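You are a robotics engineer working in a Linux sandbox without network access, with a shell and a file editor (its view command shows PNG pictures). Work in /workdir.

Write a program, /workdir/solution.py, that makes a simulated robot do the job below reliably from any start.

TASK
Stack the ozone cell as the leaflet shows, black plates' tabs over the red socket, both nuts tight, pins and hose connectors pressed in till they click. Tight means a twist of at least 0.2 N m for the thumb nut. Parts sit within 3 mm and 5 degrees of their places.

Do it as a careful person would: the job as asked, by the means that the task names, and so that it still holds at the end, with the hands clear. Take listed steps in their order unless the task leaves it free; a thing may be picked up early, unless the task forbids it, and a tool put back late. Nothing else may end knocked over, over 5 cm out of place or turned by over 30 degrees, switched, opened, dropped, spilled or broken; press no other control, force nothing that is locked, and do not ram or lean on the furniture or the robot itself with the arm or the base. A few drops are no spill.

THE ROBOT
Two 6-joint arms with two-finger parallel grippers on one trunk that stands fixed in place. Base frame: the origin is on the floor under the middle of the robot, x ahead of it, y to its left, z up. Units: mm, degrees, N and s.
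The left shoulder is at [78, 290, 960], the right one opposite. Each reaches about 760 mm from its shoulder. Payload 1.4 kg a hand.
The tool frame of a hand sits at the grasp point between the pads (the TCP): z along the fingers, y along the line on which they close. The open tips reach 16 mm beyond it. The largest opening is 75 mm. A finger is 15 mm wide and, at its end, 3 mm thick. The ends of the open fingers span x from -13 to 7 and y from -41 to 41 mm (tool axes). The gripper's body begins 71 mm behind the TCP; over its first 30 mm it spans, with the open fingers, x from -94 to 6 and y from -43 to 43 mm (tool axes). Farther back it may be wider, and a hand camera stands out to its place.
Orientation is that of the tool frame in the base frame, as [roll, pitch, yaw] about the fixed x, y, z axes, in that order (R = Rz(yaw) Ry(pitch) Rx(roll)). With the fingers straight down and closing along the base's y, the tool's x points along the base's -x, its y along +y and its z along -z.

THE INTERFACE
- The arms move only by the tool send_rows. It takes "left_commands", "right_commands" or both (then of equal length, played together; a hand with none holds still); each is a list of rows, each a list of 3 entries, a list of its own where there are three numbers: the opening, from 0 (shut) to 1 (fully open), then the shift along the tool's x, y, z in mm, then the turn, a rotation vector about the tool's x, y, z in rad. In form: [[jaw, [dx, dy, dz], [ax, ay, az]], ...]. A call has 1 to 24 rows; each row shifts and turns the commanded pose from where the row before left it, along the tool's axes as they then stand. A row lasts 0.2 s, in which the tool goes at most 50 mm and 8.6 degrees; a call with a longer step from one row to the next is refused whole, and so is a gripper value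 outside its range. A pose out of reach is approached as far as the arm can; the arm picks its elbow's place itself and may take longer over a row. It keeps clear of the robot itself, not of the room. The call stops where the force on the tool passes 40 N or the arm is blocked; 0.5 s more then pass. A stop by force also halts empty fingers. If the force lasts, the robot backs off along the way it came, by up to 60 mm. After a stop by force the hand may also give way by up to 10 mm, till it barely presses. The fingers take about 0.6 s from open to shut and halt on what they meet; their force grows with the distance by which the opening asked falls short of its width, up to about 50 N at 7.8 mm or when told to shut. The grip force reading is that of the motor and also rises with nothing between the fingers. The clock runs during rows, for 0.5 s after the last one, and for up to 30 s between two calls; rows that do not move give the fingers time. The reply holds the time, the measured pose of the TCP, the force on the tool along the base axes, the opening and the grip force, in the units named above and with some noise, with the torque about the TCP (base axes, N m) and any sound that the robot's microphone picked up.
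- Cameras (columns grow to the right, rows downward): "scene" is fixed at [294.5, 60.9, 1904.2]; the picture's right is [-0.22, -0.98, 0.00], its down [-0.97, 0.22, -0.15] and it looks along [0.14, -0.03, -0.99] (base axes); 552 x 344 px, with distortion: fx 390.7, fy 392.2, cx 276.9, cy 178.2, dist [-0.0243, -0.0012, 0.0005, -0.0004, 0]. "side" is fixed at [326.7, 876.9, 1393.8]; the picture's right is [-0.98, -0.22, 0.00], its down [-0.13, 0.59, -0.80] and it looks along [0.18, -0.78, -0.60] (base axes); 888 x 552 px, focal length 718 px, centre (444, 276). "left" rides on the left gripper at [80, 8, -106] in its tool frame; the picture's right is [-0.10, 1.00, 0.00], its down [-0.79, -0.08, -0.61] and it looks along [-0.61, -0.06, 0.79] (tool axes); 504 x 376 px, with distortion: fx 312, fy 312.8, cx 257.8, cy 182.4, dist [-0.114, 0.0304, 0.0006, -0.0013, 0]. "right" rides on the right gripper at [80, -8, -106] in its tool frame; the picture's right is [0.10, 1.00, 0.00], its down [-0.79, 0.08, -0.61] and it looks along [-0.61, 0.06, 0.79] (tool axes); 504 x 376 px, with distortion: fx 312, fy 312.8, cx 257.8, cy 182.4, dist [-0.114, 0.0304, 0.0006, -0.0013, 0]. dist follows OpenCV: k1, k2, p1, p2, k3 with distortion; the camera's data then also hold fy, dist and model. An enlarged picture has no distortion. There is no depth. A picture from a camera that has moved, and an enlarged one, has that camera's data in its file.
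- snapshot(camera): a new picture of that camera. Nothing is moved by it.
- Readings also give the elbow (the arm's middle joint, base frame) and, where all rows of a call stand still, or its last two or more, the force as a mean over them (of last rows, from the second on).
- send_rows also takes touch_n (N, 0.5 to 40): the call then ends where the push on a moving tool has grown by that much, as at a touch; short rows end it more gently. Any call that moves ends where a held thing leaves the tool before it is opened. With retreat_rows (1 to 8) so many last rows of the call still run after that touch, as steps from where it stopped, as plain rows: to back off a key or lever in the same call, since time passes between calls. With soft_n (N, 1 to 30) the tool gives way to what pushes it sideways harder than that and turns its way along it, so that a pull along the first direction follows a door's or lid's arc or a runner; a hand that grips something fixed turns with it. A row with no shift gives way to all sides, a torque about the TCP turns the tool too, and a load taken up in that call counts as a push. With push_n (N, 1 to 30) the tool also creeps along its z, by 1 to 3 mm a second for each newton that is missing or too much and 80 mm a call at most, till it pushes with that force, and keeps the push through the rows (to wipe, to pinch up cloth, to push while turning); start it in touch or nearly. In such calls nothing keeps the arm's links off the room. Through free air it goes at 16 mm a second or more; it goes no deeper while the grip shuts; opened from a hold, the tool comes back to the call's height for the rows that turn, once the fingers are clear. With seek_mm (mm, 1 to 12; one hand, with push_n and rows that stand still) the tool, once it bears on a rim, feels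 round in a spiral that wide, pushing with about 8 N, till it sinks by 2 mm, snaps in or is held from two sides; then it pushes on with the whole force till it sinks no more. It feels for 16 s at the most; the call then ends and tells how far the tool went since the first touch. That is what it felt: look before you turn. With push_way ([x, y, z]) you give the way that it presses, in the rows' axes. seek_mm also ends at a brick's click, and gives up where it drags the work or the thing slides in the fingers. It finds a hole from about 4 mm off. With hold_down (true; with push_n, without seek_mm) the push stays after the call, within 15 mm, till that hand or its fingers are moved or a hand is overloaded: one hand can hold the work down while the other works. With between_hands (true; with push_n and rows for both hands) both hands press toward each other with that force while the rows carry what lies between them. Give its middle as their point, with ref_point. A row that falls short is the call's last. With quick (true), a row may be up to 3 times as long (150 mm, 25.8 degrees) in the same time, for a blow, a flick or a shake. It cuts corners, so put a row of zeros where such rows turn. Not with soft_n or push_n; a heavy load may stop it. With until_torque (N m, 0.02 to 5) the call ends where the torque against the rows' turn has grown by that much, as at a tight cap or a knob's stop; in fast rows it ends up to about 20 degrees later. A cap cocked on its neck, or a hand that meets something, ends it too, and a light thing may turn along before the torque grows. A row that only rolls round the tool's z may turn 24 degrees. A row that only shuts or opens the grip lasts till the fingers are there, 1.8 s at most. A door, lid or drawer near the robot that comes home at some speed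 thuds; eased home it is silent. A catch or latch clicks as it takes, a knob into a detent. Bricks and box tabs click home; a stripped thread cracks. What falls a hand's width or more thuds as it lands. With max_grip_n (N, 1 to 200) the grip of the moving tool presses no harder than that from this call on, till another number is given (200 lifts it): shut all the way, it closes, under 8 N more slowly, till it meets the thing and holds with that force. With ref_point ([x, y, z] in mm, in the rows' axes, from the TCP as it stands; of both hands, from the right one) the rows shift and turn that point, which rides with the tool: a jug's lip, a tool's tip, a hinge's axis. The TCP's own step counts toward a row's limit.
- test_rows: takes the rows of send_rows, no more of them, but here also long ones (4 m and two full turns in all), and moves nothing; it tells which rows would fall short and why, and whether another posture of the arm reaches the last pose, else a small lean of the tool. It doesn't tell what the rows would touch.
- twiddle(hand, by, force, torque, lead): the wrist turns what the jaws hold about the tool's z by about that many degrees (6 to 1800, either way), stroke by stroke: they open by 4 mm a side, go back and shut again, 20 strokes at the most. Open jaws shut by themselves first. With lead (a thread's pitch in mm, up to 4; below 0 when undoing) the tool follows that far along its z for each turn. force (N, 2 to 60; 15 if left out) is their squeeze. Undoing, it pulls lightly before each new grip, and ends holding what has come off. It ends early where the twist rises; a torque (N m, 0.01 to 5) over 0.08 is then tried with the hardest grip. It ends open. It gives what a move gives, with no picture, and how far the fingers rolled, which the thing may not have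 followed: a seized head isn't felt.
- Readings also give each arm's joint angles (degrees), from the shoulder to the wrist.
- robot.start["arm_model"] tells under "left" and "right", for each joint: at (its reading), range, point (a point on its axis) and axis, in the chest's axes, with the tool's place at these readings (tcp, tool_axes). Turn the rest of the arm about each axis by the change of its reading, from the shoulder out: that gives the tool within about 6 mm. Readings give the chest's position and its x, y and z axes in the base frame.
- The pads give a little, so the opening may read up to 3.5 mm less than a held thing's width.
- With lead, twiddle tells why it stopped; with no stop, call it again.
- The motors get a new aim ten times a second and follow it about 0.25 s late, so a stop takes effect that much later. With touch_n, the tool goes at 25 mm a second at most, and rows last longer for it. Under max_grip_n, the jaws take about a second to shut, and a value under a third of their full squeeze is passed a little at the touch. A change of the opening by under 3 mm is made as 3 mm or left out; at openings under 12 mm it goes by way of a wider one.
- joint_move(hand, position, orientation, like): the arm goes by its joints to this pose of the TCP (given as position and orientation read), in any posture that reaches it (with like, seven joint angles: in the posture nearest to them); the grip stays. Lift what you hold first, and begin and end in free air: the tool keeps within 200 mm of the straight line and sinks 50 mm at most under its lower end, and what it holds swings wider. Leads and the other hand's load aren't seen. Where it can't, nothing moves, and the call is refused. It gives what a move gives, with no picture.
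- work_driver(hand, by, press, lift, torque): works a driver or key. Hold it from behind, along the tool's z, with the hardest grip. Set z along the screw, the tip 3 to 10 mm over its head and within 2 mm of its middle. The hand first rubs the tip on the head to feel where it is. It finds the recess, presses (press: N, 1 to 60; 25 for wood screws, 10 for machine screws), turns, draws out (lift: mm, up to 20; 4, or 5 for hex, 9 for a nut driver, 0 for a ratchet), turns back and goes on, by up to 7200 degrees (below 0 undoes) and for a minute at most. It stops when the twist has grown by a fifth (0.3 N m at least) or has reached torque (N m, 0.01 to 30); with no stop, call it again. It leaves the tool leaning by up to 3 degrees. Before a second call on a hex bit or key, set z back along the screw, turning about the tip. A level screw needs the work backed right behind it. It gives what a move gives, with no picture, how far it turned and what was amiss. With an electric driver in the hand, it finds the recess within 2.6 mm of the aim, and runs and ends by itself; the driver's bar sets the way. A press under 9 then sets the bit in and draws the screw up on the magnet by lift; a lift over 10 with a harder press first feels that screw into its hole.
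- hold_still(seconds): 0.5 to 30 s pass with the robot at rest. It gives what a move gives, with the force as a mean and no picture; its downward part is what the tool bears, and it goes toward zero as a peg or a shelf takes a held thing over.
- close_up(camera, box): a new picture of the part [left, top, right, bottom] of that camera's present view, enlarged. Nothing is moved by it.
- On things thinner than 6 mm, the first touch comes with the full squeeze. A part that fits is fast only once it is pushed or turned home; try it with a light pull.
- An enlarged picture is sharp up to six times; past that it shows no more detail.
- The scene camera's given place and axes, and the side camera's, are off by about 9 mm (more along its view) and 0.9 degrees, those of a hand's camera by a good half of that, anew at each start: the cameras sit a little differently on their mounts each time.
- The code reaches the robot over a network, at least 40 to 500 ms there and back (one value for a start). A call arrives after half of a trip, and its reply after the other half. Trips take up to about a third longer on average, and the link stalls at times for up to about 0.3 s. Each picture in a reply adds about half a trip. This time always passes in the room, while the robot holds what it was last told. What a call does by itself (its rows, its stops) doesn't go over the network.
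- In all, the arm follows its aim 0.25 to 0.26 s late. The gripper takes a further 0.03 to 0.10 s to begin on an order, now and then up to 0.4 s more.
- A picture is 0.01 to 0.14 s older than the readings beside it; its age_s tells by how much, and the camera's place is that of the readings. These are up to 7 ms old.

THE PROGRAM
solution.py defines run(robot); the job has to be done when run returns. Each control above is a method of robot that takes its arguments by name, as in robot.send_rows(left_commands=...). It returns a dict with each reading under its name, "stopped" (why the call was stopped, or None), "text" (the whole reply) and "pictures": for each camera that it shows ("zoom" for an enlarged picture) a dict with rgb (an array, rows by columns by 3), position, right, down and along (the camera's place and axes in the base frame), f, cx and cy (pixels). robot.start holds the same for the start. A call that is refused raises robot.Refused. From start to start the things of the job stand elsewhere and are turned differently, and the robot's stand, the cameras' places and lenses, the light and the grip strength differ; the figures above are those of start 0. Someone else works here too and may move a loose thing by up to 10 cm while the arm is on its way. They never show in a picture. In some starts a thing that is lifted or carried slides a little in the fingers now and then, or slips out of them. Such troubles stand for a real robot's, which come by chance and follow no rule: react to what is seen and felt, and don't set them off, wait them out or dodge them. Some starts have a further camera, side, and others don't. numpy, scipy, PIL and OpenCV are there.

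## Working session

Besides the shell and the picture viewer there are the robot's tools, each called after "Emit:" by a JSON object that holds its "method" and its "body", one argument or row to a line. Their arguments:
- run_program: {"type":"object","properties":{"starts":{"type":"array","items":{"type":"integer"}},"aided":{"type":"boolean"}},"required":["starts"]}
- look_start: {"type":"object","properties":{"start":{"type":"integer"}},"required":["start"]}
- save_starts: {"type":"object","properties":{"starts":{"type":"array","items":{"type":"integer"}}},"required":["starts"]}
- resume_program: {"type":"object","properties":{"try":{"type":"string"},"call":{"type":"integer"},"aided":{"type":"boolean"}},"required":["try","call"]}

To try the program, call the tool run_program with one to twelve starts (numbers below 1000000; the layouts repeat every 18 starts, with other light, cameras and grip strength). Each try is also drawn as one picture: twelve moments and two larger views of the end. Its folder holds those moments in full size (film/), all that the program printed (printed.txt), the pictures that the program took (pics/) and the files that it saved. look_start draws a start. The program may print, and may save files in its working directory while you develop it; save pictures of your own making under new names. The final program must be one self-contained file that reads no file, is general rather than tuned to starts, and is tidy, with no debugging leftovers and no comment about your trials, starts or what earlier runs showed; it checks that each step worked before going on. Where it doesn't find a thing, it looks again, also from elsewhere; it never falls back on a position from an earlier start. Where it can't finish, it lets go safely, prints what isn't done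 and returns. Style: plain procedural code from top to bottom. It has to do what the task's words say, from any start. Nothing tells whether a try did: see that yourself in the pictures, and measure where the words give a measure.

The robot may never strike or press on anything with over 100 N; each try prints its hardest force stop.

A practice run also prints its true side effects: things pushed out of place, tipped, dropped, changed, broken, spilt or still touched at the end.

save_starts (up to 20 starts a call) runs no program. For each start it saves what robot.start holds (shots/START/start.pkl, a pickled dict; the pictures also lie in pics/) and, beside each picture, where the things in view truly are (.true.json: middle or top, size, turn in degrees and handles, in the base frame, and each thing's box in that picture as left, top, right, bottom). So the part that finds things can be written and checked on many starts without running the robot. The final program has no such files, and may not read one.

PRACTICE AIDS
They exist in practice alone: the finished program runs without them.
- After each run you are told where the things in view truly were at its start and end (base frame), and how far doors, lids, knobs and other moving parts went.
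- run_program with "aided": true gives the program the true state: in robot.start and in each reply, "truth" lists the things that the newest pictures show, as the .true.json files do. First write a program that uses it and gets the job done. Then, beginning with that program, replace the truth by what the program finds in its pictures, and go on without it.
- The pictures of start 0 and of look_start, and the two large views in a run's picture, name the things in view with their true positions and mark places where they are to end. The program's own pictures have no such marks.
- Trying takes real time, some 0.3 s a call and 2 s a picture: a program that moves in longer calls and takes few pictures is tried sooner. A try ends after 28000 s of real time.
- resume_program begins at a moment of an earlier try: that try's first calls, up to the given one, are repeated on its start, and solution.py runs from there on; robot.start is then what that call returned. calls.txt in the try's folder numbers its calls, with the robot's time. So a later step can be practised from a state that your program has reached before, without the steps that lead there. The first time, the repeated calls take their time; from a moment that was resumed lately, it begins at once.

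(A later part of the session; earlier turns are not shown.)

```bash
cd /workdir && cat src/55_survey.py
```

```text
# ---------------------------------------------------------------- finding things with the overhead camera

NEEDED = {'base': 1, 'gasket': 5, 'black plate': 2, 'grey plate': 2, 'end plate': 1, 'bush': 2, 'nut': 2,
          'red pin': 1, 'black pin': 1, 'connector': 2}
FURNITURE = {'rack': 2, 'small rack': 1, 'holder': 1}
CELL, CORNER, CELLS = 1.5, np.array([-80.0, -800.0]), (680, 1160)
MAP_Z = 757.0


def level_grid(z, every=1):
    x, y = np.mgrid[:CELLS[0]:every, :CELLS[1]:every] * CELL + CORNER[:, None, None]
    return np.stack([x, y, np.full(x.shape, z)], -1)


def largest_hull(mask, narrowest):
    mask = cv2.morphologyEx(mask.astype(np.uint8), cv2.MORPH_OPEN, np.ones((narrowest, narrowest)))
    _, labels, stats, _ = cv2.connectedComponentsWithStats(mask)
    largest = (labels == 1 + stats[1:, 4].argmax()).astype(np.uint8)
    return cv2.fillConvexPoly(largest, cv2.convexHull(cv2.findNonZero(largest)), 1) > 0


def overhead_tiles():
    """Enlarged overhead pictures that together show the table as far as the arms reach."""
    wide = call_camera('snapshot', camera='scene')
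    P = level_grid(TABLE, 6)
    uv = pixels(wide, apply(inv(camera_of(wide)[0]), P))
    c = sample(cv2.GaussianBlur(wide['rgb'], (0, 0), 1), uv).astype(float)
    bluish = (c[..., 2] > 0.9 * c[..., 1]) & (c[..., 2] > 0.98 * c[..., 0]) & (c[..., 1] > 45)
    mat = largest_hull(bluish, 3)
    near = np.minimum(*[norm(P[..., :2] - shoulder(h)[:2], axis=-1) for h in SIDE]) < 770
    U, whole = uv[mat & near], np.array(wide['rgb'].shape[1::-1])
    low, high = np.maximum(U.min(0) - 5, 0), np.minimum(U.max(0) + 5, whole)
    size = whole * 1.25 * wide['f'] / (wide['position'][2] - TABLE)
    count = np.ceil((high - low - 0.15 * size) / (0.85 * size)).astype(int).clip(1)
    corners = [np.maximum([u, v], 0) for u in np.linspace(low[0], high[0] - size[0], count[0])
               for v in np.linspace(low[1], high[1] - size[1], count[1])]
    return [call_camera('close_up', camera='scene', box=[int(v) for v in np.r_[c, np.minimum(c + size, whole)]])
            for c in corners if ((U > c) & (U < c + size)).all(1).sum() > 30]


def inset(pic, P):
    """Pixels of points in an overhead picture, and how far they lie inside its border."""
    uv = pixels(pic, apply(inv(camera_of(pic)[0]), P))
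    return uv, np.minimum(uv, np.array(pic['rgb'].shape[1::-1]) - 1 - uv).min(-1)


def like_mat(colour):
    return (np.abs(np.log(colour[..., :2] / colour[..., 2:])) < [0.17, 0.13]).all(-1)


def table_map(tiles):
    """The tiles as one picture of the table from straight above, with the mat's colour as one."""
    P = level_grid(MAP_Z)
    total, weight = np.zeros(P.shape), np.zeros(CELLS)
    for pic in tiles:
        uv, inside = inset(pic, P)
        total += inside.clip(0, 20)[..., None] * sample(pic['rgb'], uv)
        weight += inside.clip(0, 20)
    image = total / np.maximum(weight, 1e-6)[..., None] + 4
    image /= np.median(image[(weight > 0) & (image[..., 2] > image[..., 0])], axis=0)
    image[~largest_hull(like_mat(image) & (weight > 0), 7) | (weight == 0)] = 1
    return image.astype(np.float32)


def cells_of(P):
    """Column and row in the map at which points show."""
    eye = S['eye']
    P = eye + (P - eye) * ((MAP_Z - eye[2]) / (P[..., 2:] - eye[2]))
    return ((P[..., :2] - CORNER) / CELL)[..., ::-1]


def place_of(cell, z):
    P = np.r_[np.array(cell[::-1]) * CELL + CORNER, MAP_Z]
    return S['eye'] + (P - S['eye']) * (z - S['eye'][2]) / (MAP_Z - S['eye'][2])


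def colour_at(image, T, points):
    return np.median(sample(image, cells_of(apply(T, points))[None])[0], axis=0)


def paint(mask, T, x0, x1, y0, y1, value=1):
    corners = cells_of(apply(T, [[x0, y0, 0], [x1, y0, 0], [x1, y1, 0], [x0, y1, 0]]))
    cv2.fillConvexPoly(mask, corners.round().astype(np.int32), value)


def strips(image):
    """Places and turns of all outlines as large as a gasket or plate."""
    shade = cv2.GaussianBlur(np.log(image), (0, 0), 0.8)
    gx, gy = (cv2.Sobel(shade, cv2.CV_32F, *d, scale=1 / 8) for d in ((1, 0), (0, 1)))
    xx, xy, yy = (gx * gx).sum(2), (gx * gy).sum(2), (gy * gy).sum(2)
    best, turn = np.zeros(CELLS, np.float32), np.zeros(CELLS)
    for a in rad(np.arange(0, 180, 3)):
        u, v = np.array([np.sin(a), np.cos(a)]), np.array([np.cos(a), -np.sin(a)])
        across, along = (np.sqrt(np.abs(xx * n[0] ** 2 + 2 * xy * n[0] * n[1] + yy * n[1] ** 2)) for n in (v, u))
        sides = []
        for edge, way, out, half, off in ((across - along, u, v, 72, 26), (along - across, v, u, 24, 75)):
            kernel = np.zeros((101, 101), np.float32)
            cv2.line(kernel, *[tuple(int(c) for c in (50 + k * way * half / CELL).round()) for k in (-1, 1)], 1)
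            edge = cv2.dilate(edge.clip(0) / (edge.clip(0) + 0.04), np.ones((2, 2))).astype(np.float32)
            run_of_edge = cv2.filter2D(edge, -1, kernel / kernel.sum())
            sides += [cv2.warpAffine(run_of_edge, np.c_[np.eye(2), k * out * off / CELL - 0.5], CELLS[::-1])
                      for k in (-1, 1)]
        score = np.abs(sides[0] * sides[1]) ** 0.5 * np.abs(sides[2] * sides[3]) ** 0.25
        turn[score > best] = a
        best = np.maximum(best, score)
    found = []
    while len(found) < 25 and best.max() > 0.25:
        row, column = np.unravel_index(best.argmax(), CELLS)
        found.append(((column, row), turn[row, column]))
        paint(best, pose(rz(turn[row, column]), place_of((column, row), MAP_Z)), -60, 60, -20, 20, 0)
    return found


def kind_of_strip(image, cell, turn):
    """What such an outline is, by its colours, and its pose; None where it is none of the parts."""
    T = pose(rz(turn), place_of(cell, MAP_Z))
    rim = [[x, y, 0] for x in (-66, -50, -24, 0, 24, 50, 66) for y in (-20, 20)]
    body = colour_at(image, T, rim)
    if np.median(np.abs(np.log(sample(image, cells_of(apply(T, rim))[None])[0] / body))) > 0.08:
        return None
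    if body[0] > 1.85 * body[1]:
        return 'gasket', T
    if not 1.03 < body[0] / body[2] < 1.65:
        return None
    if all(colour_at(image, T, circle(x, 0, 6, 0, 3)[0]).mean() < 0.78 * body.mean() for x in (-PORT_X, PORT_X)):
        return 'end plate', pose(rz(turn), place_of(cell, TABLE + 12) - UP * 12)
    tab = [[x, y, 0] for x in (80, 85, 90, 104) for y in (-8, 8)]
    unlike = [np.abs(np.log(colour_at(image, T @ pose(rz(k)), tab) / body)).max() for k in (0, np.pi)]
    if min(unlike) < 0.2:
        return 'black plate' if body[1] < 0.75 else 'grey plate', T @ pose(rz(np.pi * np.argmin(unlike)))
    ways = [pose(rz(turn + k), place_of(cell, TABLE + FEET + BED_Z) - UP * BED_Z) for k in (0, np.pi)]
    sockets = [colour_at(image, B, circle(SOCKET_X, 0, 6.5, SOCKET_Z, 3)[0]) for B in ways]
    redness = [c[0] / c[1] for c in sockets]
    return ('base', ways[int(np.argmax(redness))]) if max(redness) > 1.6 and body[1] > 1.1 else None


def round_about(image, cell, radius):
    return sample(image, cell + circle(0, 0, 1, 0, 0.5)[0][None, :, :2] * radius / CELL)[0]


def stands_out(shade, cell, radius):
    """By how much a round patch exceeds what lies round it, on most sides."""
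    return float(np.percentile(round_about(shade, cell, radius - 3) - round_about(shade, cell, radius + 5), 35))


def holes(shade):
    """Middles of all small dark spots."""
    depth = np.min([cv2.warpAffine(shade, np.c_[np.eye(2), heading(a)[:2] * 5.7 / CELL], CELLS[::-1])
                    for a in np.arange(8) * np.pi / 4], axis=0) - shade
    depth[:20] = depth[-20:] = depth[:, :20] = depth[:, -20:] = 0
    return np.argwhere((depth > 0.2) & (depth == cv2.dilate(depth, np.ones((9, 9)))))[:, ::-1]


def blobs(mask, narrowest):
    """Middle, turn, length and breadth (mm) of each patch that is at least so narrow."""
    disc = cv2.getStructuringElement(cv2.MORPH_ELLIPSE, (int(narrowest / CELL) | 1,) * 2)
    mask = cv2.morphologyEx(mask.astype(np.uint8), cv2.MORPH_OPEN, disc)
    found = []
    for contour in cv2.findContours(mask, cv2.RETR_EXTERNAL, cv2.CHAIN_APPROX_NONE)[0]:
        middle, (a, b), angle = cv2.minAreaRect(contour)
        found.append((middle, rad(90 - angle if a > b else -angle), (max(a, b) + 1) * CELL, (min(a, b) + 1) * CELL))
    return found


def filled(mask, gap):
    disc = cv2.getStructuringElement(cv2.MORPH_ELLIPSE, (int(gap / CELL) | 1,) * 2)
    return cv2.morphologyEx(mask.astype(np.uint8), cv2.MORPH_CLOSE, disc)


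def find_large(image, taken):
    """The base, the flat parts, the racks and the pins' holder; marks where they lie."""
    red, green, blue = image.transpose(2, 0, 1)
    wood = ((red > 1.65 * blue) & (red > 1.15 * green)).astype(np.uint8)
    found = []
    for kind, T in filter(None, (kind_of_strip(image, *strip) for strip in strips(image))):
        if all(norm((T - U)[:2, 3]) > 45 for _, U in found):
            found.append((kind, T))
            paint(taken, T, *((-122, 122, -52, 52) if kind == 'base' else (-77, 77, -28, 28)))
            paint(taken, T, 0, 111 if kind in ('black plate', 'grey plate') else 0, -14, 14)
    plain_wood = wood * (red < 1.8 * green)
    wood[cv2.dilate(taken, np.ones((3, 3))) > 0] = 0
    for i, (kind, T) in enumerate(found):
        if kind in FLAT[:3]:
            beside = np.zeros(CELLS, np.uint8)
            paint(beside, T, -60, 60, -42, 42)
            if (plain_wood * beside).sum() * CELL ** 2 > 350:
                paint(wood, T, -59, 59, -37, 37)
            else:
                found[i] = kind, pose(T[:3, :3], place_of(cells_of(T[:3, 3]), TABLE))
    wood = filled(wood, 13)
    for middle, turn, length, breadth in blobs(wood, 100):
        if 270 < length < 360 and breadth < 150:
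            found.append(('rack', pose(rz(turn + np.pi / 2), place_of(middle, MAP_Z) - UP * 17)))
            paint(wood, raised(found[-1][1], 17), -68, 68, -170, 170, 0)
    for middle, turn, length, breadth in blobs(wood, 31):
        if 140 < length < 240 and breadth < 68:
            found.append(('holder', pose(rz(turn), place_of(middle, TABLE + 25) - UP * 25)))
            paint(taken, raised(found[-1][1], 25), -102, 102, -26, 26)
        elif 100 < length < 140 and 50 < breadth < 95:
            found.append(('small rack', pose(rz(turn), place_of(middle, MAP_Z) - UP * 17)))
    return found


def floor_under(cell, large, rise):
    """Height of what a point rests on that shows in this cell and lies so high over its support."""
    tops = [TABLE]
    for kind, T in large:
        for _, low, high, _ in (s for s in SHAPE[kind] if s[0] == 'box'):
            p = apply(inv(T), place_of(cell, T[2, 3] + high[2] + rise))[:2]
            if (p > low[:2] + 1).all() and (p < high[:2] - 1).all():
                tops.append(T[2, 3] + high[2])
    return max(tops)


def laid(kind, cell, way, large, shown=99):
    """The pose of a lying pin or connector whose middle shows in this cell, as it rests on what is under it.

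    Only so much of its length is shown; the rest is hidden under something.
    """
    rods = [s for s in SHAPE[kind] if s[0] == 'rod']
    half = rods[-1][5] / 2
    along = np.arange(1, 2 * half, 2.0)
    radii = [max(s[3] for s in rods if s[4] <= d <= s[5]) for d in along]
    out = np.clip(along - half, 3 - shown / 2, shown / 2 - 3)
    lowest = np.array([r + floor_under(cell + d * way[1::-1] / CELL, large, r) for d, r in zip(out, radii)])
    slopes = np.tan(rad(np.arange(-30, 31)))
    heights = (lowest - np.outer(slopes, along - half)).max(1)
    axis = unit(way + UP * slopes[heights.argmin()])
    return pose(rz(np.arctan2(way[1], way[0])) @ ry(np.arccos(axis[2])), place_of(cell, heights.min()) - half * axis)


def shaft_of(image, cell):
    """How clearly a pin's shaft runs from a handle that shows in this cell, and the way from its tip to the handle."""
    ways = [heading(a) for a in rad(np.arange(0, 360, 3))]
    lines = np.array([[cell + (np.outer(np.arange(-66, -15, 3), way) + np.cross(UP, way) * aside)[:, 1::-1] / CELL
                       for aside in (0, -6, 6)] for way in ways])
    shade = np.log(sample(image, lines.reshape(len(ways), -1, 2)) + 0.05).reshape(*lines.shape[:3], 3)
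    contrast = np.percentile(norm(shade[:, 1:] - shade[:, :1], axis=-1).min(1), 25, axis=1)
    return contrast.max(), ways[contrast.argmax()]


def find_small(image, taken, large):
    """Connectors, pins, nuts and bushes, the likeliest first."""
    red, green, blue = cv2.GaussianBlur(image, (0, 0), 0.7).transpose(2, 0, 1)
    found = []
    bright_blue = filled(blue > 1.6 * red, 5)
    for middle, turn, length, breadth in blobs(bright_blue, 5):
        if 30 < length < 60 and 11 < breadth < 25:
            ways = [laid('connector', middle, heading(a), large, length) for a in (turn, turn + np.pi)]
            barb = [[0, y, z] for y in np.arange(-9, 9.1) for z in np.arange(34.0, 45)]
            bulk = [sample(bright_blue * 100, cells_of(apply(T, barb))[None]).mean() for T in ways]
            found.append((length / 47, 'connector', ways[int(np.argmax(bulk))]))
    for kind, mask, shade in (('red pin', red > 2.1 * green, np.log(red / green)),
                              ('black pin', (green < 0.7) & (red < 1.7 * blue), -np.log(green))):
        for H in (T for k, T in large if k == 'holder'):
            heads = apply(H, [[x, y, 77] for x in np.arange(-105, 106, 1.5) for y in np.arange(-12, 13, 1.5)])
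            scores = [stands_out(shade, c, 8) * mask[int(c[1]), int(c[0])] for c in cells_of(heads)]
            found.append((max(scores), kind, pose(p=heads[np.argmax(scores)] - UP * 71)))
        if things(kind, state='lost'):
            for middle, _, length, breadth in blobs(filled(mask, 5), 9):
                if 17 < length < 34 and 11 < breadth < 23:
                    clarity, way = shaft_of(image, np.array(middle))
                    found.append((clarity, kind, laid(kind, middle - 29 * way[1::-1] / CELL, way, large)))
    for cell in holes(np.log(image.mean(2))):
        rim, clear = round_about(image, cell, 6.2), like_mat(round_about(image, cell, 19)).mean()
        colour, hole = np.median(rim, axis=0), image[cell[1], cell[0]].mean()
        if taken[cell[1], cell[0]] or clear < 0.35 or np.log(rim / colour).std(0).max() > 0.3:
            continue
        if colour[1] > 1.35 * colour[2] and colour[0] < 1.8 * colour[1]:
            top = place_of(cell, floor_under(cell, large, 16) + 16)
            found.append((stands_out(np.log(green / blue), cell, 13), 'nut', pose(p=top - UP * 16)))
        elif 1.04 < colour[0] / colour[2] < 1.6 and hole < 0.7 * colour.mean():
            top = place_of(cell, floor_under(cell, large, 10) + 10)
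            found.append((stands_out(np.log(red / blue / green), cell, 9), 'bush', pose(p=top - UP * 10)))
    return [(kind, T) for score, kind, T in sorted(found, key=lambda f: -f[0]) if score > 0.15]


def easel_outline(image, taken, B):
    """Outline of the leaflet's easel in the base's axes: what is large, no mat and behind the base."""
    behind = np.zeros(CELLS, np.uint8)
    paint(behind, B, -500, 500, -700, -150)
    mask = cv2.morphologyEx(filled(~like_mat(image), 12) * behind * (taken == 0), cv2.MORPH_OPEN, np.ones((31, 31)))
    if not mask.any():
        return np.array([[-250, -200, 0], [250, -200, 0], [250, -500, 0], [-250, -500, 0]])
    corners = cv2.convexHull(cv2.findNonZero(largest_hull(mask, 1).astype(np.uint8)))[:, 0]
    return apply(inv(B), [place_of(cell, TABLE) for cell in corners])


def end_for_end(T):
    return T @ pose(rx(np.pi), (0, 0, 47.5))


def middle_of(kind, T):
    return apply(T, [0, 0, {'connector': 23, 'red pin': 41, 'black pin': 41}.get(kind, 0)])


def refined(tiles, kind, T):
    """Fit a find's shape in the tile that shows it best: share of edges, tile, pose in that camera, information."""
    pic = max(tiles, key=lambda tile: inset(tile, middle_of(kind, T))[1])
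    back = inv(camera_of(pic)[0])
    if kind not in FLAT + ('base', 'bush', 'nut'):
        return 1.0, pic, back @ T, np.diag(1 / np.square([1.5, 1.5, 1.5, 0.04, 0.04, 0.02]))
    prior = [3, 3, 0.5, 0.005, 0.005, 0.03]
    U, share, _, H = fit(pic, SHAPE[kind], back @ T, prior, spans=(3, 2, 1.5, 1.5))
    return share, pic, U, H + np.diag(0.3 / np.square(prior))


def over_cell(p, bases):
    return any((np.abs(apply(inv(B), p))[:2] < [110, 30]).all() for B in bases)


def survey(swing=110):
    """Look at the whole table from above; take up what is new, and what is no longer where it was."""
    for hand in SIDE:
        park(hand, swing)
    tiles = overhead_tiles()
    S['eye'] = camera_of(tiles[0])[0][:3, 3]
    image, taken = table_map(tiles), np.zeros(CELLS, np.uint8)
    found = find_large(image, taken)
    built = [t['T'] for t in things('base')]
    found = [(kind, T) for kind, T in found if not over_cell(T[:3, 3], built)]
    found += find_small(image, taken, found + [(t['kind'], t['T']) for t in things('base', 'rack', 'small rack')])
    rated = sorted([(*refined(tiles, kind, T), T, kind) for kind, T in found], key=lambda r: -r[0])
    for kind, count in dict(NEEDED, **FURNITURE).items():
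        known = [t for t in THINGS if t['kind'] == kind and t['state'] in ('loose', 'lost')]
        used, new = [], []
        for share, pic, U, H, T, _ in (r for r in rated if r[-1] == kind):
            p = middle_of(kind, T)
            if share < 0.35 or over_cell(p, built) or any(norm(p - other) < 15 for other in used):
                continue
            used.append(p)
            same = [t for t in known if t['state'] == 'loose' and norm((middle_of(kind, t['T']) - p)[:2]) < 12]
            if same:
                known = [t for t in known if t is not same[0]]
            else:
                new.append((pic, U, H, T))
        for pic, U, H, T in new[:len(known) + count - len(things(kind))]:
            if len(things(kind)) < count:
                thing = add_thing(kind, T, 1)
            else:
                thing = known.pop(int(np.argmin([norm((t['T'] - T)[:2, 3]) + 500 * (t['state'] != 'lost') for t in known])))
            set_pose(thing, T, 40, 10, np.r_[6, rad([8, 8])] if kind == 'connector' else RESTING)
            thing.update(state='loose', doubtful=kind == 'connector' or 'easel' in S)
            absorb(pic, thing, U, H / 4)
    if things('base') and 'easel' not in S:
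        S['easel'] = easel_outline(image, taken, things('base')[0]['T'])
```

```bash
cd /workdir && cat src/60_planning.py
```

```text
# ---------------------------------------------------------------- room for the hand

def solid_points(s, step=None):
    """The corners of a box or rod; with a step, points all over it."""
    if s[0] == 'box':
        axes = [np.linspace(a, b, 2 + (int((b - a) / step) if step else 0)) for a, b in zip(s[1], s[2])]
        P = np.array(np.meshgrid(*axes)).reshape(3, -1).T
        return P[((P == s[1]) | (P == s[2])).any(1)]
    if s[0] == 'rod':
        heights = np.linspace(s[4], s[5], 2 + (int((s[5] - s[4]) / step) if step else 0))
        return np.concatenate([circle(*s[1:4], z, step or 8)[0] for z in heights])
    return np.zeros((0, 3))


def points_of(shape, step=10):
    return np.concatenate([solid_points(s, step) for s in shape])


def map_cells(P):
    return (P[..., :2] - CORNER) / CELL


def height_maps(but=None):
    """Height of whatever stands on the table, four times over, widened more and more."""
    heights = np.full(CELLS, TABLE, np.float32)
    if 'easel' in S:
        B = things('base')[0]['T']
        inside = cv2.fillConvexPoly(np.zeros(CELLS, np.uint8), map_cells(apply(B, S['easel']))[:, ::-1].astype(np.int32), 1)
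        behind = S['easel'][:, 1].max() - apply(inv(B), level_grid(TABLE)[inside > 0])[:, 1]
        heights[inside > 0] = TABLE + 8 + 1.3 * behind
    solids = [apply(t['T'], solid_points(s)) for t in THINGS if t is not but and t['state'] in ('loose', 'standing', 'set')
              for s in t['shape'] if s[0] in ('box', 'rod')]
    for P in sorted(solids, key=lambda P: P[:, 2].max()):
        cv2.fillConvexPoly(heights, cv2.convexHull(map_cells(P)[:, ::-1].round().astype(np.int32)), float(P[:, 2].max()))
    return np.array([cv2.dilate(heights, cv2.getStructuringElement(cv2.MORPH_ELLIPSE, (n, n))) for n in (3, 7, 11, 19)])


def height_under(maps, level, P):
    cells = map_cells(P).round().astype(int)
    return maps[level, cells[..., 0].clip(0, CELLS[0] - 1), cells[..., 1].clip(0, CELLS[1] - 1)]


# A finger in slices: z, its rear x and its thickness.
SLICES = [(16.5, -8.7, 2.5), (8, -14, 3.5), (0, -19, 4.5), (-7, -23, 5.5), (-14, -27, 6.5), (-23, -32, 11),
          (-32, -38, 15), (-42, -48, 19), (-52, -66, 24), (-62, -90, 25)]


def hand_points(hand, opening, shut=None):
    """Points over the hand, in the tool's axes, and which of them are fingertips."""
    F = np.array([[x, t, z] for z, rear, thick in SLICES for t in (0, thick)
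                  for x in np.linspace(rear, 7, 2 + int((7 - rear) / 11))])
    fingers = [finger(F, side, opening) for side in (-1, 1)]
    if shut is not None:
        fingers += [finger(F[F[:, 2] > -10], side, shut) for side in (-1, 1)]
    camera = apply(pose(ry(-0.657), (80, 8 * SIDE[hand], -106)), points_of([box(-11, 11, -12, 12, -22, 0)], 14))
    body = points_of([box(-94, 6, -43, 43, -101, -71), box(0, 78, -6, 6, -121, -110), rod(-44, 36, -200, -110)], 14)
    P = np.concatenate(fingers + [camera, body])
    return P, P[:, 2] > -20


def headroom(maps, Ts, P, tips):
    """How far points could sink from each pose: keeping just clear, and keeping well clear."""
    out = []
    for some in np.array_split(Ts.astype(np.float32), len(Ts) // 100 + 1):
        W = P.astype(np.float32) @ some[:, :3, :3].transpose(0, 2, 1) + some[:, None, :3, 3]
        out.append([(W[..., 2] - height_under(maps, np.where(tips, *levels), W) - np.where(tips, 0, above)).min(1)
                    for levels, above in (((0, 2), 4), ((1, 3), 10))])
    return np.concatenate(out, axis=1)


def strain(hand, Ts):
    """What it costs the arm to take these poses; infinite where it cannot with some play left."""
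    q = true_joints(hand, Ts)
    spare = deg(np.minimum(q - JOINT_LOW, JOINT_HIGH - q))
    spare[..., 2] = np.minimum(deg(q[..., 2]) - 30, spare[..., 2])
    cost = (np.maximum([12, 12, 22, 12, 14, 14] - spare, 0) ** 2 / 6).sum(-1)
    cost = cost + np.maximum(240 - norm((Ts[..., :3, 3] - shoulder(hand))[..., :2], axis=-1), 0)
    return np.where(spare.min(-1) > 5, cost, np.inf)


# ---------------------------------------------------------------- ways to hold the parts

PAD = np.array([[6, 0, 16], [-8.7, 0, 16.8], [-42, 0, -40], [8, 0, -40]])


def pad_point(lean, height):
    """The middle of a leaning pad, so high over its lowest corner."""
    P = PAD @ ry(-lean).T
    level = P[:, 2].max() - height
    cuts = [a + (b - a) * (level - a[2]) / (b[2] - a[2]) for a, b in zip(P, np.roll(P, 1, 0))
            if (a[2] - level) * (b[2] - level) < 0]
    return ry(lean) @ np.mean(cuts, axis=0)


def grip(at, turn, lean, cant, across, height, cost, gap=6.5, frame=np.eye(4), pad=None):
    """A grip across a part: the fingers touch it at the point at, so high over their tips.

    With a positive lean the camera's side of the hand is the lower one. Angles are in degrees.
    """
    R = rz(rad(turn)) @ rx(rad(cant)) @ np.diag([-1.0, 1.0, -1.0]) @ ry(rad(-lean))
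    pad = pad_point(rad(lean), height + across / 2 * np.tan(rad(abs(cant)))) if pad is None else pad
    G = pose(R, at - R @ pad)
    lowest = min(apply(G, finger(PAD[:2], side, across))[:, 2].min() for side in (-1, 1))
    return {'G': frame @ G, 'across': across, 'opening': across + 2 * gap, 'below': max(-lowest, 0), 'cost': cost, 'rough': False}


LEANS = range(-35, 56, 5)
LEVEL = pose(ry(-np.pi / 2))


def lean_cost(lean):
    return abs(lean) / 2 + 3 * max(lean - 40, 0)


def good_grips(kind):
    """Grips that hold a part well enough to fit it."""
    out = []
    if kind in FLAT[1:3]:
        out += [grip([x, 0, 1], turn, lean, cant, 52, 6, lean_cost(lean) + abs(x - 6) / 4 + 3 * abs(cant))
                for turn in (0, 180) for lean in LEANS for x in (-36, -18, 0, 18, 36) for cant in (-5, 0, 5)]
        out += [grip([0, 0, 1], turn, lean, 0, 52, 0.7, 60 + 4 * abs(lean - 3)) for turn in (0, 180) for lean in range(-15, 16, 5)]
    if kind == 'gasket':
        out += [grip([x, y, 2.5], 0, lean, cant, 10, height, lean_cost(lean) + abs(x) / 4 + 3 * abs(cant) + 15 * (height < 3))
                for x in (-24, -12, 0, 12, 24) for y in (-21, 21) for lean in LEANS for cant in (-5, 0, 5)
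                for height in (2.2, 6.5)]
    if kind == 'end plate':
        out += [grip([x, 0, 6], 0, lean, cant, 52, 5.7, lean_cost(lean) + abs(x) / 4 + 4 * abs(cant))
                for lean in LEANS for x in (-36, -18, 0, 18, 36) for cant in (-5, 0, 5)]
        out += [grip([0, 0, 15.5], 90, lean, 0, 58, 3.2, 40 + lean_cost(lean)) for lean in LEANS]
    for gap, extra in ((7, 0), (4, 15)):
        if kind == 'bush':
            out += [grip([0, 0, 6], 0, lean, 0, 18, 5.5, lean_cost(lean) + extra, gap) for lean in LEANS]
        if kind == 'nut':
            out += [grip([0, 0, 11], 0, lean, 0, 26, 8, lean_cost(lean) + extra, gap) for lean in LEANS]
        if kind.endswith('pin'):
            out += [grip([0, 0, 72], 0, lean, 0, 15, 0, 1.5 * abs(lean - 8) + extra, gap, pad=np.array([-2, 0, 6]))
                    for lean in range(-75, 76, 5)]
            out += [grip([70, 0, 0], turn, lean, 0, 15, 6.2, 120 + abs(45 - abs(lean)) + extra, gap, LEVEL)
                    for turn in (0, 180) for lean in LEANS]
        if kind == 'connector':
            out += [grip([24, 0, 0], turn, lean, 0, 16, height, abs(45 - abs(lean)) + extra + 6 * (6.7 - height), gap, LEVEL)
                    for turn in (0, 180) for lean in LEANS for height in (6.7, 4.5, 3)]
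        if kind == 'standing connector':
            out += [grip([0, 0, 42], 0, lean, 0, 12.8, 6.5, 1.5 * abs(lean - 3) + extra, gap) for lean in LEANS]
    return out


def rough_grips(kind):
    """Grips that only do to take a part out of an awkward place and lay it down elsewhere."""
    out = []
    if kind == 'gasket':
        out += [grip([x, y, 2.5], 90, lean, cant, 29, height, 20 + lean_cost(lean) + 2 * abs(cant) + 15 * (height < 3) + 2 * abs(y), 5)
                for x in (-60.5, 60.5) for y in (-7, 0, 7) for lean in LEANS for cant in (-10, -5, 0, 5, 10) for height in (2.2, 6.5)]
        out += [grip([x, y, 2.5], 0, lean, cant, 10, 3.5, 90 + lean_cost(lean) + abs(x) / 4 + abs(cant), 5)
                for x in (-20, 0, 20) for y in (-21, 21) for lean in range(-30, 31, 15) for cant in (-45, -35, -25, 25, 35, 45)]
    if kind in ('nut', 'bush'):
        at, across = (11, 26) if kind == 'nut' else (6, 18)
        out += [grip([0, 0, at], 0, lean, cant, across, height, 30 + lean_cost(lean) + abs(cant) - 5 * height, 5.5)
                for lean in LEANS[8:] for cant in (-16, -8, 0, 8, 16) for height in (1.5, 4)]
    if kind == 'connector':
        out += [grip([23.75, y, 0], 90, lean, cant, 47.5, height, 30 + lean_cost(lean) + 3 * (abs(cant) + abs(y)) + 4 * (6 - height), 6, LEVEL)
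                for lean in LEANS for cant in (-6, 0, 6) for y in (-3, 0, 3) for height in (6, 3.5)]
        out += [grip([x, 0, 0], turn, lean, 0, across, height, 40 + lean_cost(lean) + 4 * (6 - height), gap, LEVEL)
                for x, across in ((6, 8), (42, 10.5)) for turn in (0, 180) for lean in LEANS[::2] for height in (6, 3) for gap in (3.5, 6)]
    return [dict(g, rough=True) for g in out]


def grips_for(kind):
    if ('grips', kind) not in S:
        S['grips', kind] = good_grips(kind) + rough_grips(kind)
    return S['grips', kind]


def turns_of(kind):
    """The turns about its z axis that leave a part the same."""
    count = {'gasket': 2, 'end plate': 2, 'black plate': 1, 'grey plate': 1, 'base': 1}.get(kind, 24)
    return np.array([pose(rz(2 * np.pi * k / count)) for k in range(count)])


def rate(hand, kind, grips, spot, maps, taking):
    """For each grip: the cost of taking the part from a spot or leaving it there, the best grip pose, and the drop."""
    G = turns_of(kind)[None] @ np.array([g['G'] for g in grips])[:, None]
    Ts = spot['T'] @ G
    slope = deg(np.arcsin(np.abs(Ts[..., 2, 1]).clip(0, 1)))
    cost = strain(hand, Ts) + (0 if kind in FLAT else np.where(slope < 32, slope, np.inf))
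    Ts[..., 2, 3] += spot['rise']
    cost = np.maximum(cost, strain(hand, Ts))
    Ts[..., 2, 3] -= spot['rise']
    if 'host' in spot:
        cost = cost + 1.5 * np.maximum(deg(np.arcsin(-Ts[..., 2, 0].clip(-1, 1))) - 40, 0)
    drop = np.zeros(cost.shape)
    sizes = np.array([(g['opening'], g['across']) for g in grips])
    for size in np.unique(sizes, axis=0):
        m = (sizes == size).all(1)[:, None] & np.isfinite(cost)
        if m.any():
            narrow, wide = headroom(maps, Ts[m], *hand_points(hand, *size))
            drop[m] = np.maximum(-narrow, 0)
            cost[m] += np.clip(-wide - drop[m], 0, 8) * 2
    if not taking and spot['solid']:
        drop = np.maximum(drop, np.array([g['below'] for g in grips])[:, None])
    if taking:
        cost = np.where(drop <= (0.8 if kind in FLAT else 2.5), cost + 30 * np.maximum(drop - 0.8, 0), np.inf)
    else:
        cost = np.where(drop <= spot['slack'], cost + 1.5 * np.maximum(drop - 6, 0), np.inf)
    i, j = np.arange(len(grips)), cost.argmin(1)
    return cost[i, j], G[i, j], drop[i, j]


# ---------------------------------------------------------------- planning how a part gets to its place

RELAY_COST = 70.0


def spot_at(T, rise=15.0, slack=10.0, solid=False, cost=0.0):
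    """A place for a part: how far it is lifted off, how far it may drop onto it, and whether that has a full floor."""
    return {'T': T, 'rise': rise, 'slack': slack, 'solid': solid, 'cost': cost}


def lying(kind):
    """How a part lies on the table, with its middle over the origin."""
    if kind in PINS:
        return pose(ry(np.pi / 2 - 0.078), (-50, 0, 2.9))
    return pose(ry(np.pi / 2), (-21.5, 0, 8)) if kind == 'connector' else np.eye(4)


def spare_spots(thing, maps):
    """Free places where a part can be laid down to be taken anew."""
    kind, spots = thing['kind'], []
    P = points_of(thing['shape'], 8)
    if kind in FLAT[:3]:
        for rack in things('rack', 'small rack'):
            for y in np.arange(-124.5, 125, 41.5) if rack['kind'] == 'rack' else [0]:
                spots += [spot_at(rack['T'] @ flat(0, y, 17, turn), cost=0) for turn in (0, np.pi)[:1 + (kind != 'gasket')]]
    corners = np.concatenate([apply(t['T'], points_of(t['shape'], 200)) for t in THINGS if t['state'] != 'held'])
    table = cv2.convexHull(corners[:, :2].astype(np.float32))
    lie = lying(kind)
    turns = rad(np.arange(0, {'bush': 1, 'nut': 1, 'gasket': 180, 'end plate': 180}.get(kind, 360), 30))
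    B = things('base')[0]['T']
    for x in range(-360, 361, 45):
        for y in range(-160, 241, 40):
            p = apply(B, [x, y, 0])
            if cv2.pointPolygonTest(table, (float(p[0]), float(p[1])), True) > 15:
                spots += [spot_at(flat(p[0], p[1], TABLE, yaw_of(B) + turn) @ lie, cost=10) for turn in turns]
    spots = [s for s in spots if height_under(maps, 3, apply(s['T'], P)).max() < apply(s['T'], P)[:, 2].min() + 1.5]
    room = cv2.distanceTransform((maps[0] <= TABLE).astype(np.uint8), cv2.DIST_L2, 3)[None] * CELL
    for spot in spots * (kind not in FLAT):
        spot['cost'] += max(45 - height_under(room, 0, apply(spot['T'], P)).min(), 0)
    return spots


def reachable(hand, spot):
    return 150 < reach_to(hand, spot['T'][:3, 3]) < 780


def plan(thing, goal, T=None, most=2, away=None):
    """The cheapest way to bring a part to the goal, laying it down on the way if need be: cost and first move.

    With away, a point, the part is to be laid down in any case, well off that point.
    """
    kind, maps = thing['kind'], height_maps(thing)
    grips = grips_for(kind)
    own = np.array([g['cost'] for g in grips])
    start = spot_at(thing['T'] if T is None else T, 40 if kind in PINS else 12)

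    def rated(spot, taking, among):
        cost, G, drop = np.full((2, len(grips)), np.inf), np.zeros((2, len(grips), 4, 4)), np.zeros((2, len(grips)))
        for k, hand in enumerate(SIDE):
            i = np.flatnonzero(among[k])
            if len(i) and reachable(hand, spot):
                cost[k, i], G[k, i], drop[k, i] = rate(hand, kind, [grips[n] for n in i], spot, maps, taking)
        return cost, G, drop

    def move(spot, there, after):
        total = take[0] + there[0] + own + spot['cost'] + after
        k, i = np.unravel_index(total.argmin(), total.shape)
        return total[k, i], {'hand': list(SIDE)[k], 'grip': dict(grips[i], G=take[1][k, i]), 'spot': spot,
                             'turned': there[1][k, i], 'drop': there[2][k, i], 'final': spot is goal}

    def cheapest(cost, count):
        return np.isfinite(cost) & (cost <= np.sort(cost, axis=1)[:, [min(count, len(grips) - 1)]])

    everything = np.ones((2, len(grips)), bool)
    take, leave = rated(start, True, everything), rated(goal, False, everything & [not g['rough'] for g in grips])
    best = move(goal, leave, 0.0 if away is None else np.inf)
    if best[0] < RELAY_COST + 30 or most == 0 or thing['T'][2, 2] > 0.7 and kind in PLUGS or np.isinf(take[0]).all() or np.isinf(leave[0]).all():
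        return best
    spots = spare_spots(thing, maps)
    for spot in spots * (away is not None):
        spot['cost'] += max(250 - norm(spot['T'][:3, 3] - away), 0)
    first = [rated(s, False, cheapest(take[0] + own, 80)) for s in spots]
    last = np.array([(rated(s, True, cheapest(leave[0] + own, 80))[0] + leave[0] + own).min() for s in spots])
    best = min([best] + [move(s, there, RELAY_COST + rest) for s, there, rest in zip(spots, first, last)], key=lambda m: m[0])
    if np.isfinite(best[0]) or most == 1:
        return best
    ends = [n for n in np.argsort(last)[:30] if np.isfinite(last[n])]
    onward = np.min([rated(spots[n], False, everything)[0] + last[n] for n in ends] + [own * everything + np.inf], axis=0)
    costs = [move(s, there, 0.0)[0] for s, there in zip(spots, first)]
    return min([best] + [move(spots[n], first[n], 2 * RELAY_COST + (rated(spots[n], True, everything)[0] + own + onward).min())
                         for n in np.argsort(costs)[:60]], key=lambda m: m[0])


def plan_drag(thing, way, distance):
    """How fingertips hook behind a flat part to draw it so far along the level direction way: cost and move."""
    T, best = thing['T'], (np.inf, None)
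    P = points_of(thing['shape'], 8)
    around, without = height_maps(), height_maps(thing)
    if any((height_under(without, 1, apply(T, P) + way * d) > T[2, 3] + 1.5).any() for d in np.arange(10, distance + 9, 8)):
        return best
    edge = apply(T, [6 * (thing['kind'] in FLAT[1:3]), 0, 0]) - way * 26
    yaw = np.arctan2(-way[1], -way[0])
    for hand in SIDE:
        styles = [(lean, 0, 0, opening) for lean in range(0, 51, 5) for opening in (66, 40)]
        styles += [(lean, aside, roll, 0) for lean in range(30, 66, 5) for aside in (-30, -15, 0, 15, 30) for roll in (-90, 90)]
        for lean, aside, roll, opening in styles:
            R = downward(yaw + rad(aside + roll), rad(lean), yaw + rad(aside))
            points, tips = hand_points(hand, opening)
            low = points[tips] @ R.T
            floor = low[:, 2].min()
            deep = min(6.0, T[2, 3] - TABLE - 0.9)
            touching = low[low[:, 2] < floor + deep + P[:, 2].max() + 2]
            start = pose(R, edge - way * (8 + (touching @ way).max()) - UP * (floor + deep))
            poses = np.array([shifted(start, way * d) for d in np.linspace(0, distance + 8, 8)])
            cost = strain(hand, poses).max() + lean / 2 + 40 * (opening == 0) + 10 * (opening < 50) + abs(aside)
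            if cost < best[0] and headroom(without, poses, points, tips)[0].min() > -0.5 \
                    and headroom(around, poses[:1], points, tips)[0].min() > -0.5:
                best = (cost, {'hand': hand, 'hook': inv(T) @ start, 'opening': opening, 'shift': way * distance})
    return best


def best_move(thing, goal):
    """As plan, but a flat part that lies too far out may be drawn nearer first."""
    best = plan(thing, goal, most=1)
    if best[0] > 60 and thing['kind'] in FLAT:
        T = thing['T']
        rack = [r for r in things('rack') if (np.abs((inv(r['T']) @ T)[:2, 3]) < [40, 170]).all() and T[2, 3] > TABLE + 10]
        way = rack[0]['T'][:3, 1] if rack else T[:3, 1]
        way = way * np.sign(way @ (np.array([60, 0, 0]) - T[:3, 3]))
        if rack or T[2, 3] < TABLE + 5:
            for distance in (42, 83, 125, 166, 249):
                if rack and abs(apply(inv(rack[0]['T']), T[:3, 3] + way * distance)[1]) > 135:
                    break
                cost, move = plan_drag(thing, way, distance)
                if cost + 40 < best[0]:
                    total = cost + 40 + distance / 10 + plan(thing, goal, shifted(T, way * distance), most=1)[0]
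                    best = min(best, (total, move), key=lambda m: m[0])
    return best if np.isfinite(best[0]) else plan(thing, goal)


def goal_of(kind, slot=0, level=0.0):
    """Where a part is to end: slot is +1 on the red socket's side and -1 on the other."""
    host = things('base')[0]
    B = host['T']
    if kind in FLAT:
        spot = spot_at(B @ flat(0, 0, level, np.pi * (kind == 'grey plate')), STUD_Z + 10 - level, min(32, 69 - level), True)
    elif kind == 'bush':
        spot = spot_at(B @ flat(slot * STUD_X, 0, level), STUD_Z + 10 - level, 10)
    elif kind == 'nut':
        spot = spot_at(B @ flat(slot * STUD_X, 0, 82), 26, 0.5)
    elif kind == 'connector':
        host = (things('end plate', state='set') + [host])[0]
        top = raised(B, level - 12) if host['kind'] == 'base' else host['T']
        spot = spot_at(top @ flat(slot * PORT_X * np.sign(top[:3, 0] @ B[:3, 0]), 0, 10), 36, 0.5)
    else:
        spot = spot_at(B @ flat(slot * SOCKET_X, 0, SOCKET_Z - 4), 60, 0.5)
    return {**spot, 'host': host, 'on host': inv(host['T']) @ spot['T']}
```

```bash
cd /workdir && cat src/70_handling.py
```

```text
# ---------------------------------------------------------------- getting about

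def travel(hand, q):
    """Go to these joints, rising on the way as far as it takes to pass over everything."""
    arm, maps = ARM[hand], height_maps()
    P, tips = hand_points(hand, width(hand))
    if arm['held'] is not None:
        load = apply(arm['held']['grip'], points_of(arm['held']['shape']))
        P, tips = np.r_[P, load], np.r_[tips, np.ones(len(load), bool)]
    heights = np.array([forward(hand, end)[2, 3] for end in (arm['q'], q)])
    for lift in (0, 20, 40, 60, 80, 100, 130, 160, 200, 250):
        up, over = (risen(hand, end, dz) for end, dz in zip((arm['q'], q), np.maximum(heights.min() + lift - heights, 0)))
        way = np.linspace(up, over, int(deg(np.abs(over - up).max()) / 1.5) + 2)
        if headroom(maps, np.array([true_pose(hand, step) for step in way]), P, tips & False)[1].min() > 6:
            break
    path = []
    for a, b in ((arm['q'], up), (over, q)):
        path.append([*np.linspace(a, b, int(norm((forward(hand, a) - forward(hand, b))[:3, 3]) / 22) + 2)[1:], b])
    play(hand, path[0] + [over] + path[1] + [q])


def park(hand, swing=75):
    """Fold an arm away to its side."""
    q = rad([swing * SIDE[hand], -5, 105, 80, 0, 0])
    if np.abs(ARM[hand]['q'] - q).max() > 0.01:
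        travel(hand, q)


def parked(hand):
    return ARM[hand]['q'][0] * SIDE[hand] > rad(70)


def use(hand):
    if not parked(OTHER[hand]):
        park(OTHER[hand])


def viewpoints(hand, target, distance=230):
    """Tool poses from which the hand's camera has the target in full view, the easiest first."""
    maps, way = height_maps(), bearing(hand, target)
    sight = ARM[hand]['mount'][:3, :3] @ unit(np.array([0, -0.15, 1]))
    Ts = []
    for lean in range(0, 61, 15):
        for roll in range(-90, 91, 30):
            R = downward(way + rad(roll), rad(lean), way)
            if (R @ sight)[2] < -0.55:
                Ts.append(pose(R, target - R @ (ARM[hand]['mount'][:3, 3] + sight * distance)))
    Ts = np.array(Ts)
    cost = strain(hand, Ts) + 40 * (Ts[:, :3, :3] @ sight)[:, 2]
    cost[headroom(maps, Ts, *hand_points(hand, 75))[1] < 25] = np.inf
    return [Ts[i] for i in np.argsort(cost) if np.isfinite(cost[i])]


def learn_arm(hand):
    """Look at the rack and the base from several sides, which tells how the arm truly lies."""
    use(hand)
    jaws(hand, 75)
    base = things('base')[0]['T']
    rack = min(things('rack'), key=lambda r: reach_to(hand, r['T'][:3, 3]))['T']
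    targets = [apply(rack, [0, 0, 17]), apply(rack, [0, 0, 17]), apply(base, [0, 0, 30]), apply(base, [0, 0, 30])]
    before = S['x'].copy(), S['P'].copy(), [t['T'] for t in THINGS]
    S['lessons'] = S.get('lessons', 0) + 1
    found, last = [], None
    for k, target in enumerate(targets[::-1] if S['lessons'] > 2 else targets):
        views = viewpoints(hand, target, 230 if found else 280)[:8]
        if not views:
            continue
        last = views[0] if k % 2 == 0 or last is None else min(views, key=lambda T: T[:3, 0] @ last[:3, 0])
        travel(hand, joints_for(hand, last))
        pic = photo(hand)
        if found or get_bearings(pic):
            found += [t['kind'] for t in observe_all(pic)]
        dbg('learn', hand, len(found), deg(offsets(hand)), pic=pic)
    if len(found) < 3 or 'base' not in found and reach_to(hand, base[:3, 3]) < 650:
        S['x'], S['P'] = before[:2]
        for thing, T in zip(THINGS, before[2]):
            thing['T'] = T
        raise Trouble(f'the {hand} camera does not find the parts')
    ARM[hand]['learnt'] = True


# ---------------------------------------------------------------- taking a part

def look_at(hand, thing):
    """Find a resting thing from where the hand is."""
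    pic = photo(hand)
    observe_all(pic, but=thing)
    if thing['kind'] not in FLAT:
        pic = photo(hand, middle_of(thing['kind'], thing['T']), 130 if thing['kind'] in PINS else 110)
    found = observe(pic, thing, 0.5)
    if not found:
        loosen(thing, np.r_[8, 8, 0, 0, 0, rad(6)])
        found = observe(pic, thing, 0.65)
    dbg('look', thing['kind'], S['last fit'][1:], thing['T'][:3, 3], pic=pic)
    if not found:
        thing['state'] = 'lost'
        raise Trouble(f'the {thing["kind"]} is not where it was')


def ways_of_lying(kind, T):
    """Poses that a part found from above may truly have, each with the spread of its height and tilt."""
    x, y, _ = middle_of(kind, T)
    free = np.r_[5, rad([7, 7])]
    if kind in FLAT:
        level = [flat(x, y, z, yaw_of(T)) for z in (TABLE, TABLE + 17)]
        tilts = [pose(rotm(rad(v)), (0, 0, 9)) for v in ([0, 0, 0], [0, 8, 0], [0, -8, 0], [16, 0, 0], [-16, 0, 0])]
        return [(U, RESTING) for U in level] + [(U @ tilt, free) for U in level for tilt in tilts]
    if kind in PLUGS and abs(T[2, 2]) < 0.7:
        turns = np.arctan2(T[1, 2], T[0, 2]) + np.array([0, np.pi][:1 + (kind == 'connector')])
        ways = [(flat(x, y, TABLE, a) @ pose(p=(9 * (kind in PINS), 0, 0)) @ lying(kind), RESTING) for a in turns]
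        return ways + [(U, free) for U in [T, end_for_end(T)][:len(turns)]]
    return [(T, RESTING)] + [(T @ pose(rx(np.pi), (0, 0, 16)), RESTING)] * (kind == 'nut')


def inspect(thing):
    """Look closely at a part to see just how it lies."""
    kind, target = thing['kind'], middle_of(thing['kind'], thing['T'])
    thing['doubtful'] = False
    views = [(hand, T) for hand in sorted(SIDE, key=lambda h: reach_to(h, target)) for T in viewpoints(hand, target, 200)[:1]]
    if not views:
        return
    hand, view = views[0]
    use(hand)
    jaws(hand, 75)
    travel(hand, joints_for(hand, view))
    pic = photo(hand)
    observe_all(pic, but=thing)
    if kind not in FLAT:
        pic = photo(hand, target, 130)
    fits = []
    for T, resting in ways_of_lying(kind, thing['T']):
        set_pose(thing, T, 8, 9, resting)
        share, seen, H = locate(pic, thing)
        fits.append((share - 0.06 * (resting is not RESTING), T, resting, seen, H))
    share, T, resting, seen, H = max(fits, key=lambda f: f[0])
    set_pose(thing, T, 8, 9, resting)
    if share > 0.45:
        absorb(pic, thing, seen, H / 2)
    dbg('inspect', kind, [f[0] for f in fits], thing['T'][:3, 3], thing['T'][:3, 2], pic=pic)
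    if share <= 0.45:
        thing['state'] = 'lost'
        raise Trouble(f'the {kind} is not where it was')


def slips_of(thing):
    """Ways in which a part may have slid or turned between the fingers."""
    slides = [pose(p=ry(a) @ [r, 0, 0]) for r in (3, 7) for a in np.arange(6) * np.pi / 3]
    if thing['kind'] in PINS:
        return [pose(p=thing['grip'][:3, 2] * r) for r in (3, -3, 7, -7)]
    rolls = [pose(rx(rad(a))) for a in (-12, 12) if thing['kind'] == 'gasket']
    return rolls + [pose(ry(rad(a))) for a in (-8, 8, -18, 18)] + slides


def measure(pic, thing, slips, good):
    """Find how a part sits in the fingers, trying these slips till a good share of its edges fits; True where it shows."""
    set_screens(pic, thing)
    T0, J = expected(pic, thing)
    prior = np.linalg.inv(J @ S['P'] @ J.T + fit_spread(thing, T0))
    best = (0.0,)
    for slip in [np.eye(4)] + slips:
        start = T0 @ inv(thing['grip']) @ slip @ thing['grip']
        T, share, count, H = fit(pic, thing['shape'], start, prior, spans=(9, 6, 4, 3, 2, 1.5, 1.5), T0=T0)
        miss = twist(inv(T0) @ T)
        best = max(best, (share * (count > 20) - 0.01 * miss @ prior @ miss, share, T, H), key=lambda b: b[0])
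        if best[0] > good:
            break
    G = thing['grip']
    if best[0] > 0.4:
        absorb(pic, thing, best[2], best[3] / 2)
        thing['share'] = best[1]
    dbg('held', thing['kind'], best[:2], count, twist(thing['grip'] @ inv(G)) * [1, 1, 1, 57, 57, 57], width(thing['hand']))
    return best[0] > 0.4


def lower_onto(hand, T, height, points, tolerance=1.5):
    """Bring the tool down to T from so high over it; gives how far above T it ends."""
    hover(hand, raised(T, height - 3), 3, points, tolerance, tries=4)
    line(hand, T, 3)
    for _ in range(3):
        short = tool(hand)[2, 3] - T[2, 3]
        if short < 0.8 or short > 6:
            break
        sink(hand, short + 0.3, 1)
    return tool(hand)[2, 3] - T[2, 3]


def take(thing, move):
    hand, g = move['hand'], move['grip']
    arm = ARM[hand]
    use(hand)
    jaws(hand, g['opening'])
    top = apply(thing['T'], points_of(thing['shape']))[:, 2].max()
    tips = np.concatenate([finger(PAD[:2], side, g['opening']) for side in (-1, 1)])
    height = top - apply(thing['T'] @ g['G'], tips)[:, 2].min() + 4
    travel(hand, risen(hand, joints_for(hand, thing['T'] @ g['G']), height + 25))
    look_at(hand, thing)
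    T = thing['T'] @ g['G']
    short = lower_onto(hand, T, height, tips)
    dbg('down', short, (tool(hand) - T)[:3, 3], S['reply'][hand + '_force'])
    if short > 3:
        raise Trouble(f'the fingers do not get down beside the {thing["kind"]}')
    grip = inv(tool(hand)) @ thing['T']
    held = jaws(hand, 0)
    if not 0.6 * g['across'] < held < g['across'] + 3:
        raise Trouble(f'the fingers missed the {thing["kind"]}')
    grip[1, 3] = inv(g['G'])[1, 3]
    thing.update(grip=grip, hand=hand, state='held', across=held, share=1.0, home=thing['T'], move=move)
    set_pose(thing, thing['T'], 0.5, 0.5)
    arm['held'] = thing
    if move['final']:
        spot = move['spot']
        move['place'] = spot['on host'] @ inv(spot['T']) @ same_way(thing['kind'], spot['T'], spot['T'] @ move['turned'] @ grip)


def lift(hand):
    rise(hand, 12, 3)
    rise(hand, 35 if ARM[hand]['held']['kind'] in PINS else 20)
    still_held(hand)


def still_held(hand):
    if width(hand) < 0.7 * ARM[hand]['held']['across']:
        raise Trouble(f'the {ARM[hand]["held"]["kind"]} has slipped out')


def let_go(hand, opening, T, state):
    """Open the fingers; the part is expected to come to rest at T."""
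    thing = ARM[hand]['held']
    jaws(hand, opening)
    set_pose(thing, T, 1.0 if state == 'set' else 4.0, 1.0 if state == 'set' else 4.0)
    thing['state'], ARM[hand]['held'] = state, None


def same_way(kind, T, like):
    """Of the poses that are all one for this part, that nearest to the pose like."""
    return max(T @ turns_of(kind), key=lambda U: np.trace(U[:3, :3].T @ like[:3, :3]))


def lay_down(move):
    hand, g = move['hand'], move['grip']
    thing = ARM[hand]['held']
    T = raised(move['spot']['T'] @ move['turned'], move['drop'] + 0.5)
    travel(hand, risen(hand, joints_for(hand, T), 30))
    still_held(hand)
    look_at_work(hand, True)
    place = same_way(thing['kind'], move['spot']['T'], T @ thing['grip'])
    T = raised(T, raised(place, move['drop'] + 0.5)[2, 3] - (T @ thing['grip'])[2, 3])
    lower_onto(hand, T, 14, np.zeros((1, 3)), 2.5)
    lying = tool(hand) @ thing['grip']
    let_go(hand, g['opening'], pose(place[:3, :3], np.r_[lying[:2, 3], place[2, 3]]), 'loose')
    rise(hand, 30, 5)


def put_aside(hand):
    """Lay what a hand holds on the nearest free place."""
    thing = ARM[hand]['held']
    maps, g = height_maps(thing), dict(thing['move']['grip'], G=inv(thing['grip']))
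    moves = []
    for spot in spare_spots(thing, maps):
        cost, turned, drop = (v[0] for v in rate(hand, thing['kind'], [g], spot, maps, False))
        moves.append((cost + spot['cost'] + norm((spot['T'] - thing['home'])[:3, 3]) / 10,
                      {'hand': hand, 'grip': g, 'spot': spot, 'turned': turned, 'drop': drop}))
    lay_down(min(moves, key=lambda m: m[0])[1])


def drag(thing, move):
    """Hook the fingertips behind a flat part and draw it nearer."""
    hand = move['hand']
    use(hand)
    jaws(hand, move['opening'])
    travel(hand, risen(hand, joints_for(hand, thing['T'] @ move['hook']), 45))
    look_at(hand, thing)
    T = raised(thing['T'] @ move['hook'], -1.5)
    hover(hand, T, 12, np.zeros((1, 3)), 2.0, tries=4)
    sink(hand, tool(hand)[2, 3] - T[2, 3])
    length = norm(move['shift']) + 8
    for d in np.linspace(0, length, int(length / 22) + 2)[1:]:
        goal = shifted(T, unit(move['shift']) * d)
        line(hand, goal, 4)
        dbg('drag', d, (tool(hand) - goal)[:3, 3], S['reply'][hand + '_force'])
        retrim(hand, 0.7)
    line(hand, shifted(aim(hand), UP * 6 - unit(move['shift']) * 8), 4)
    ARM[hand]['trim'] = np.zeros(6)
    rise(hand, 30)
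    set_pose(thing, shifted(thing['T'], move['shift']), 5, 4)
```

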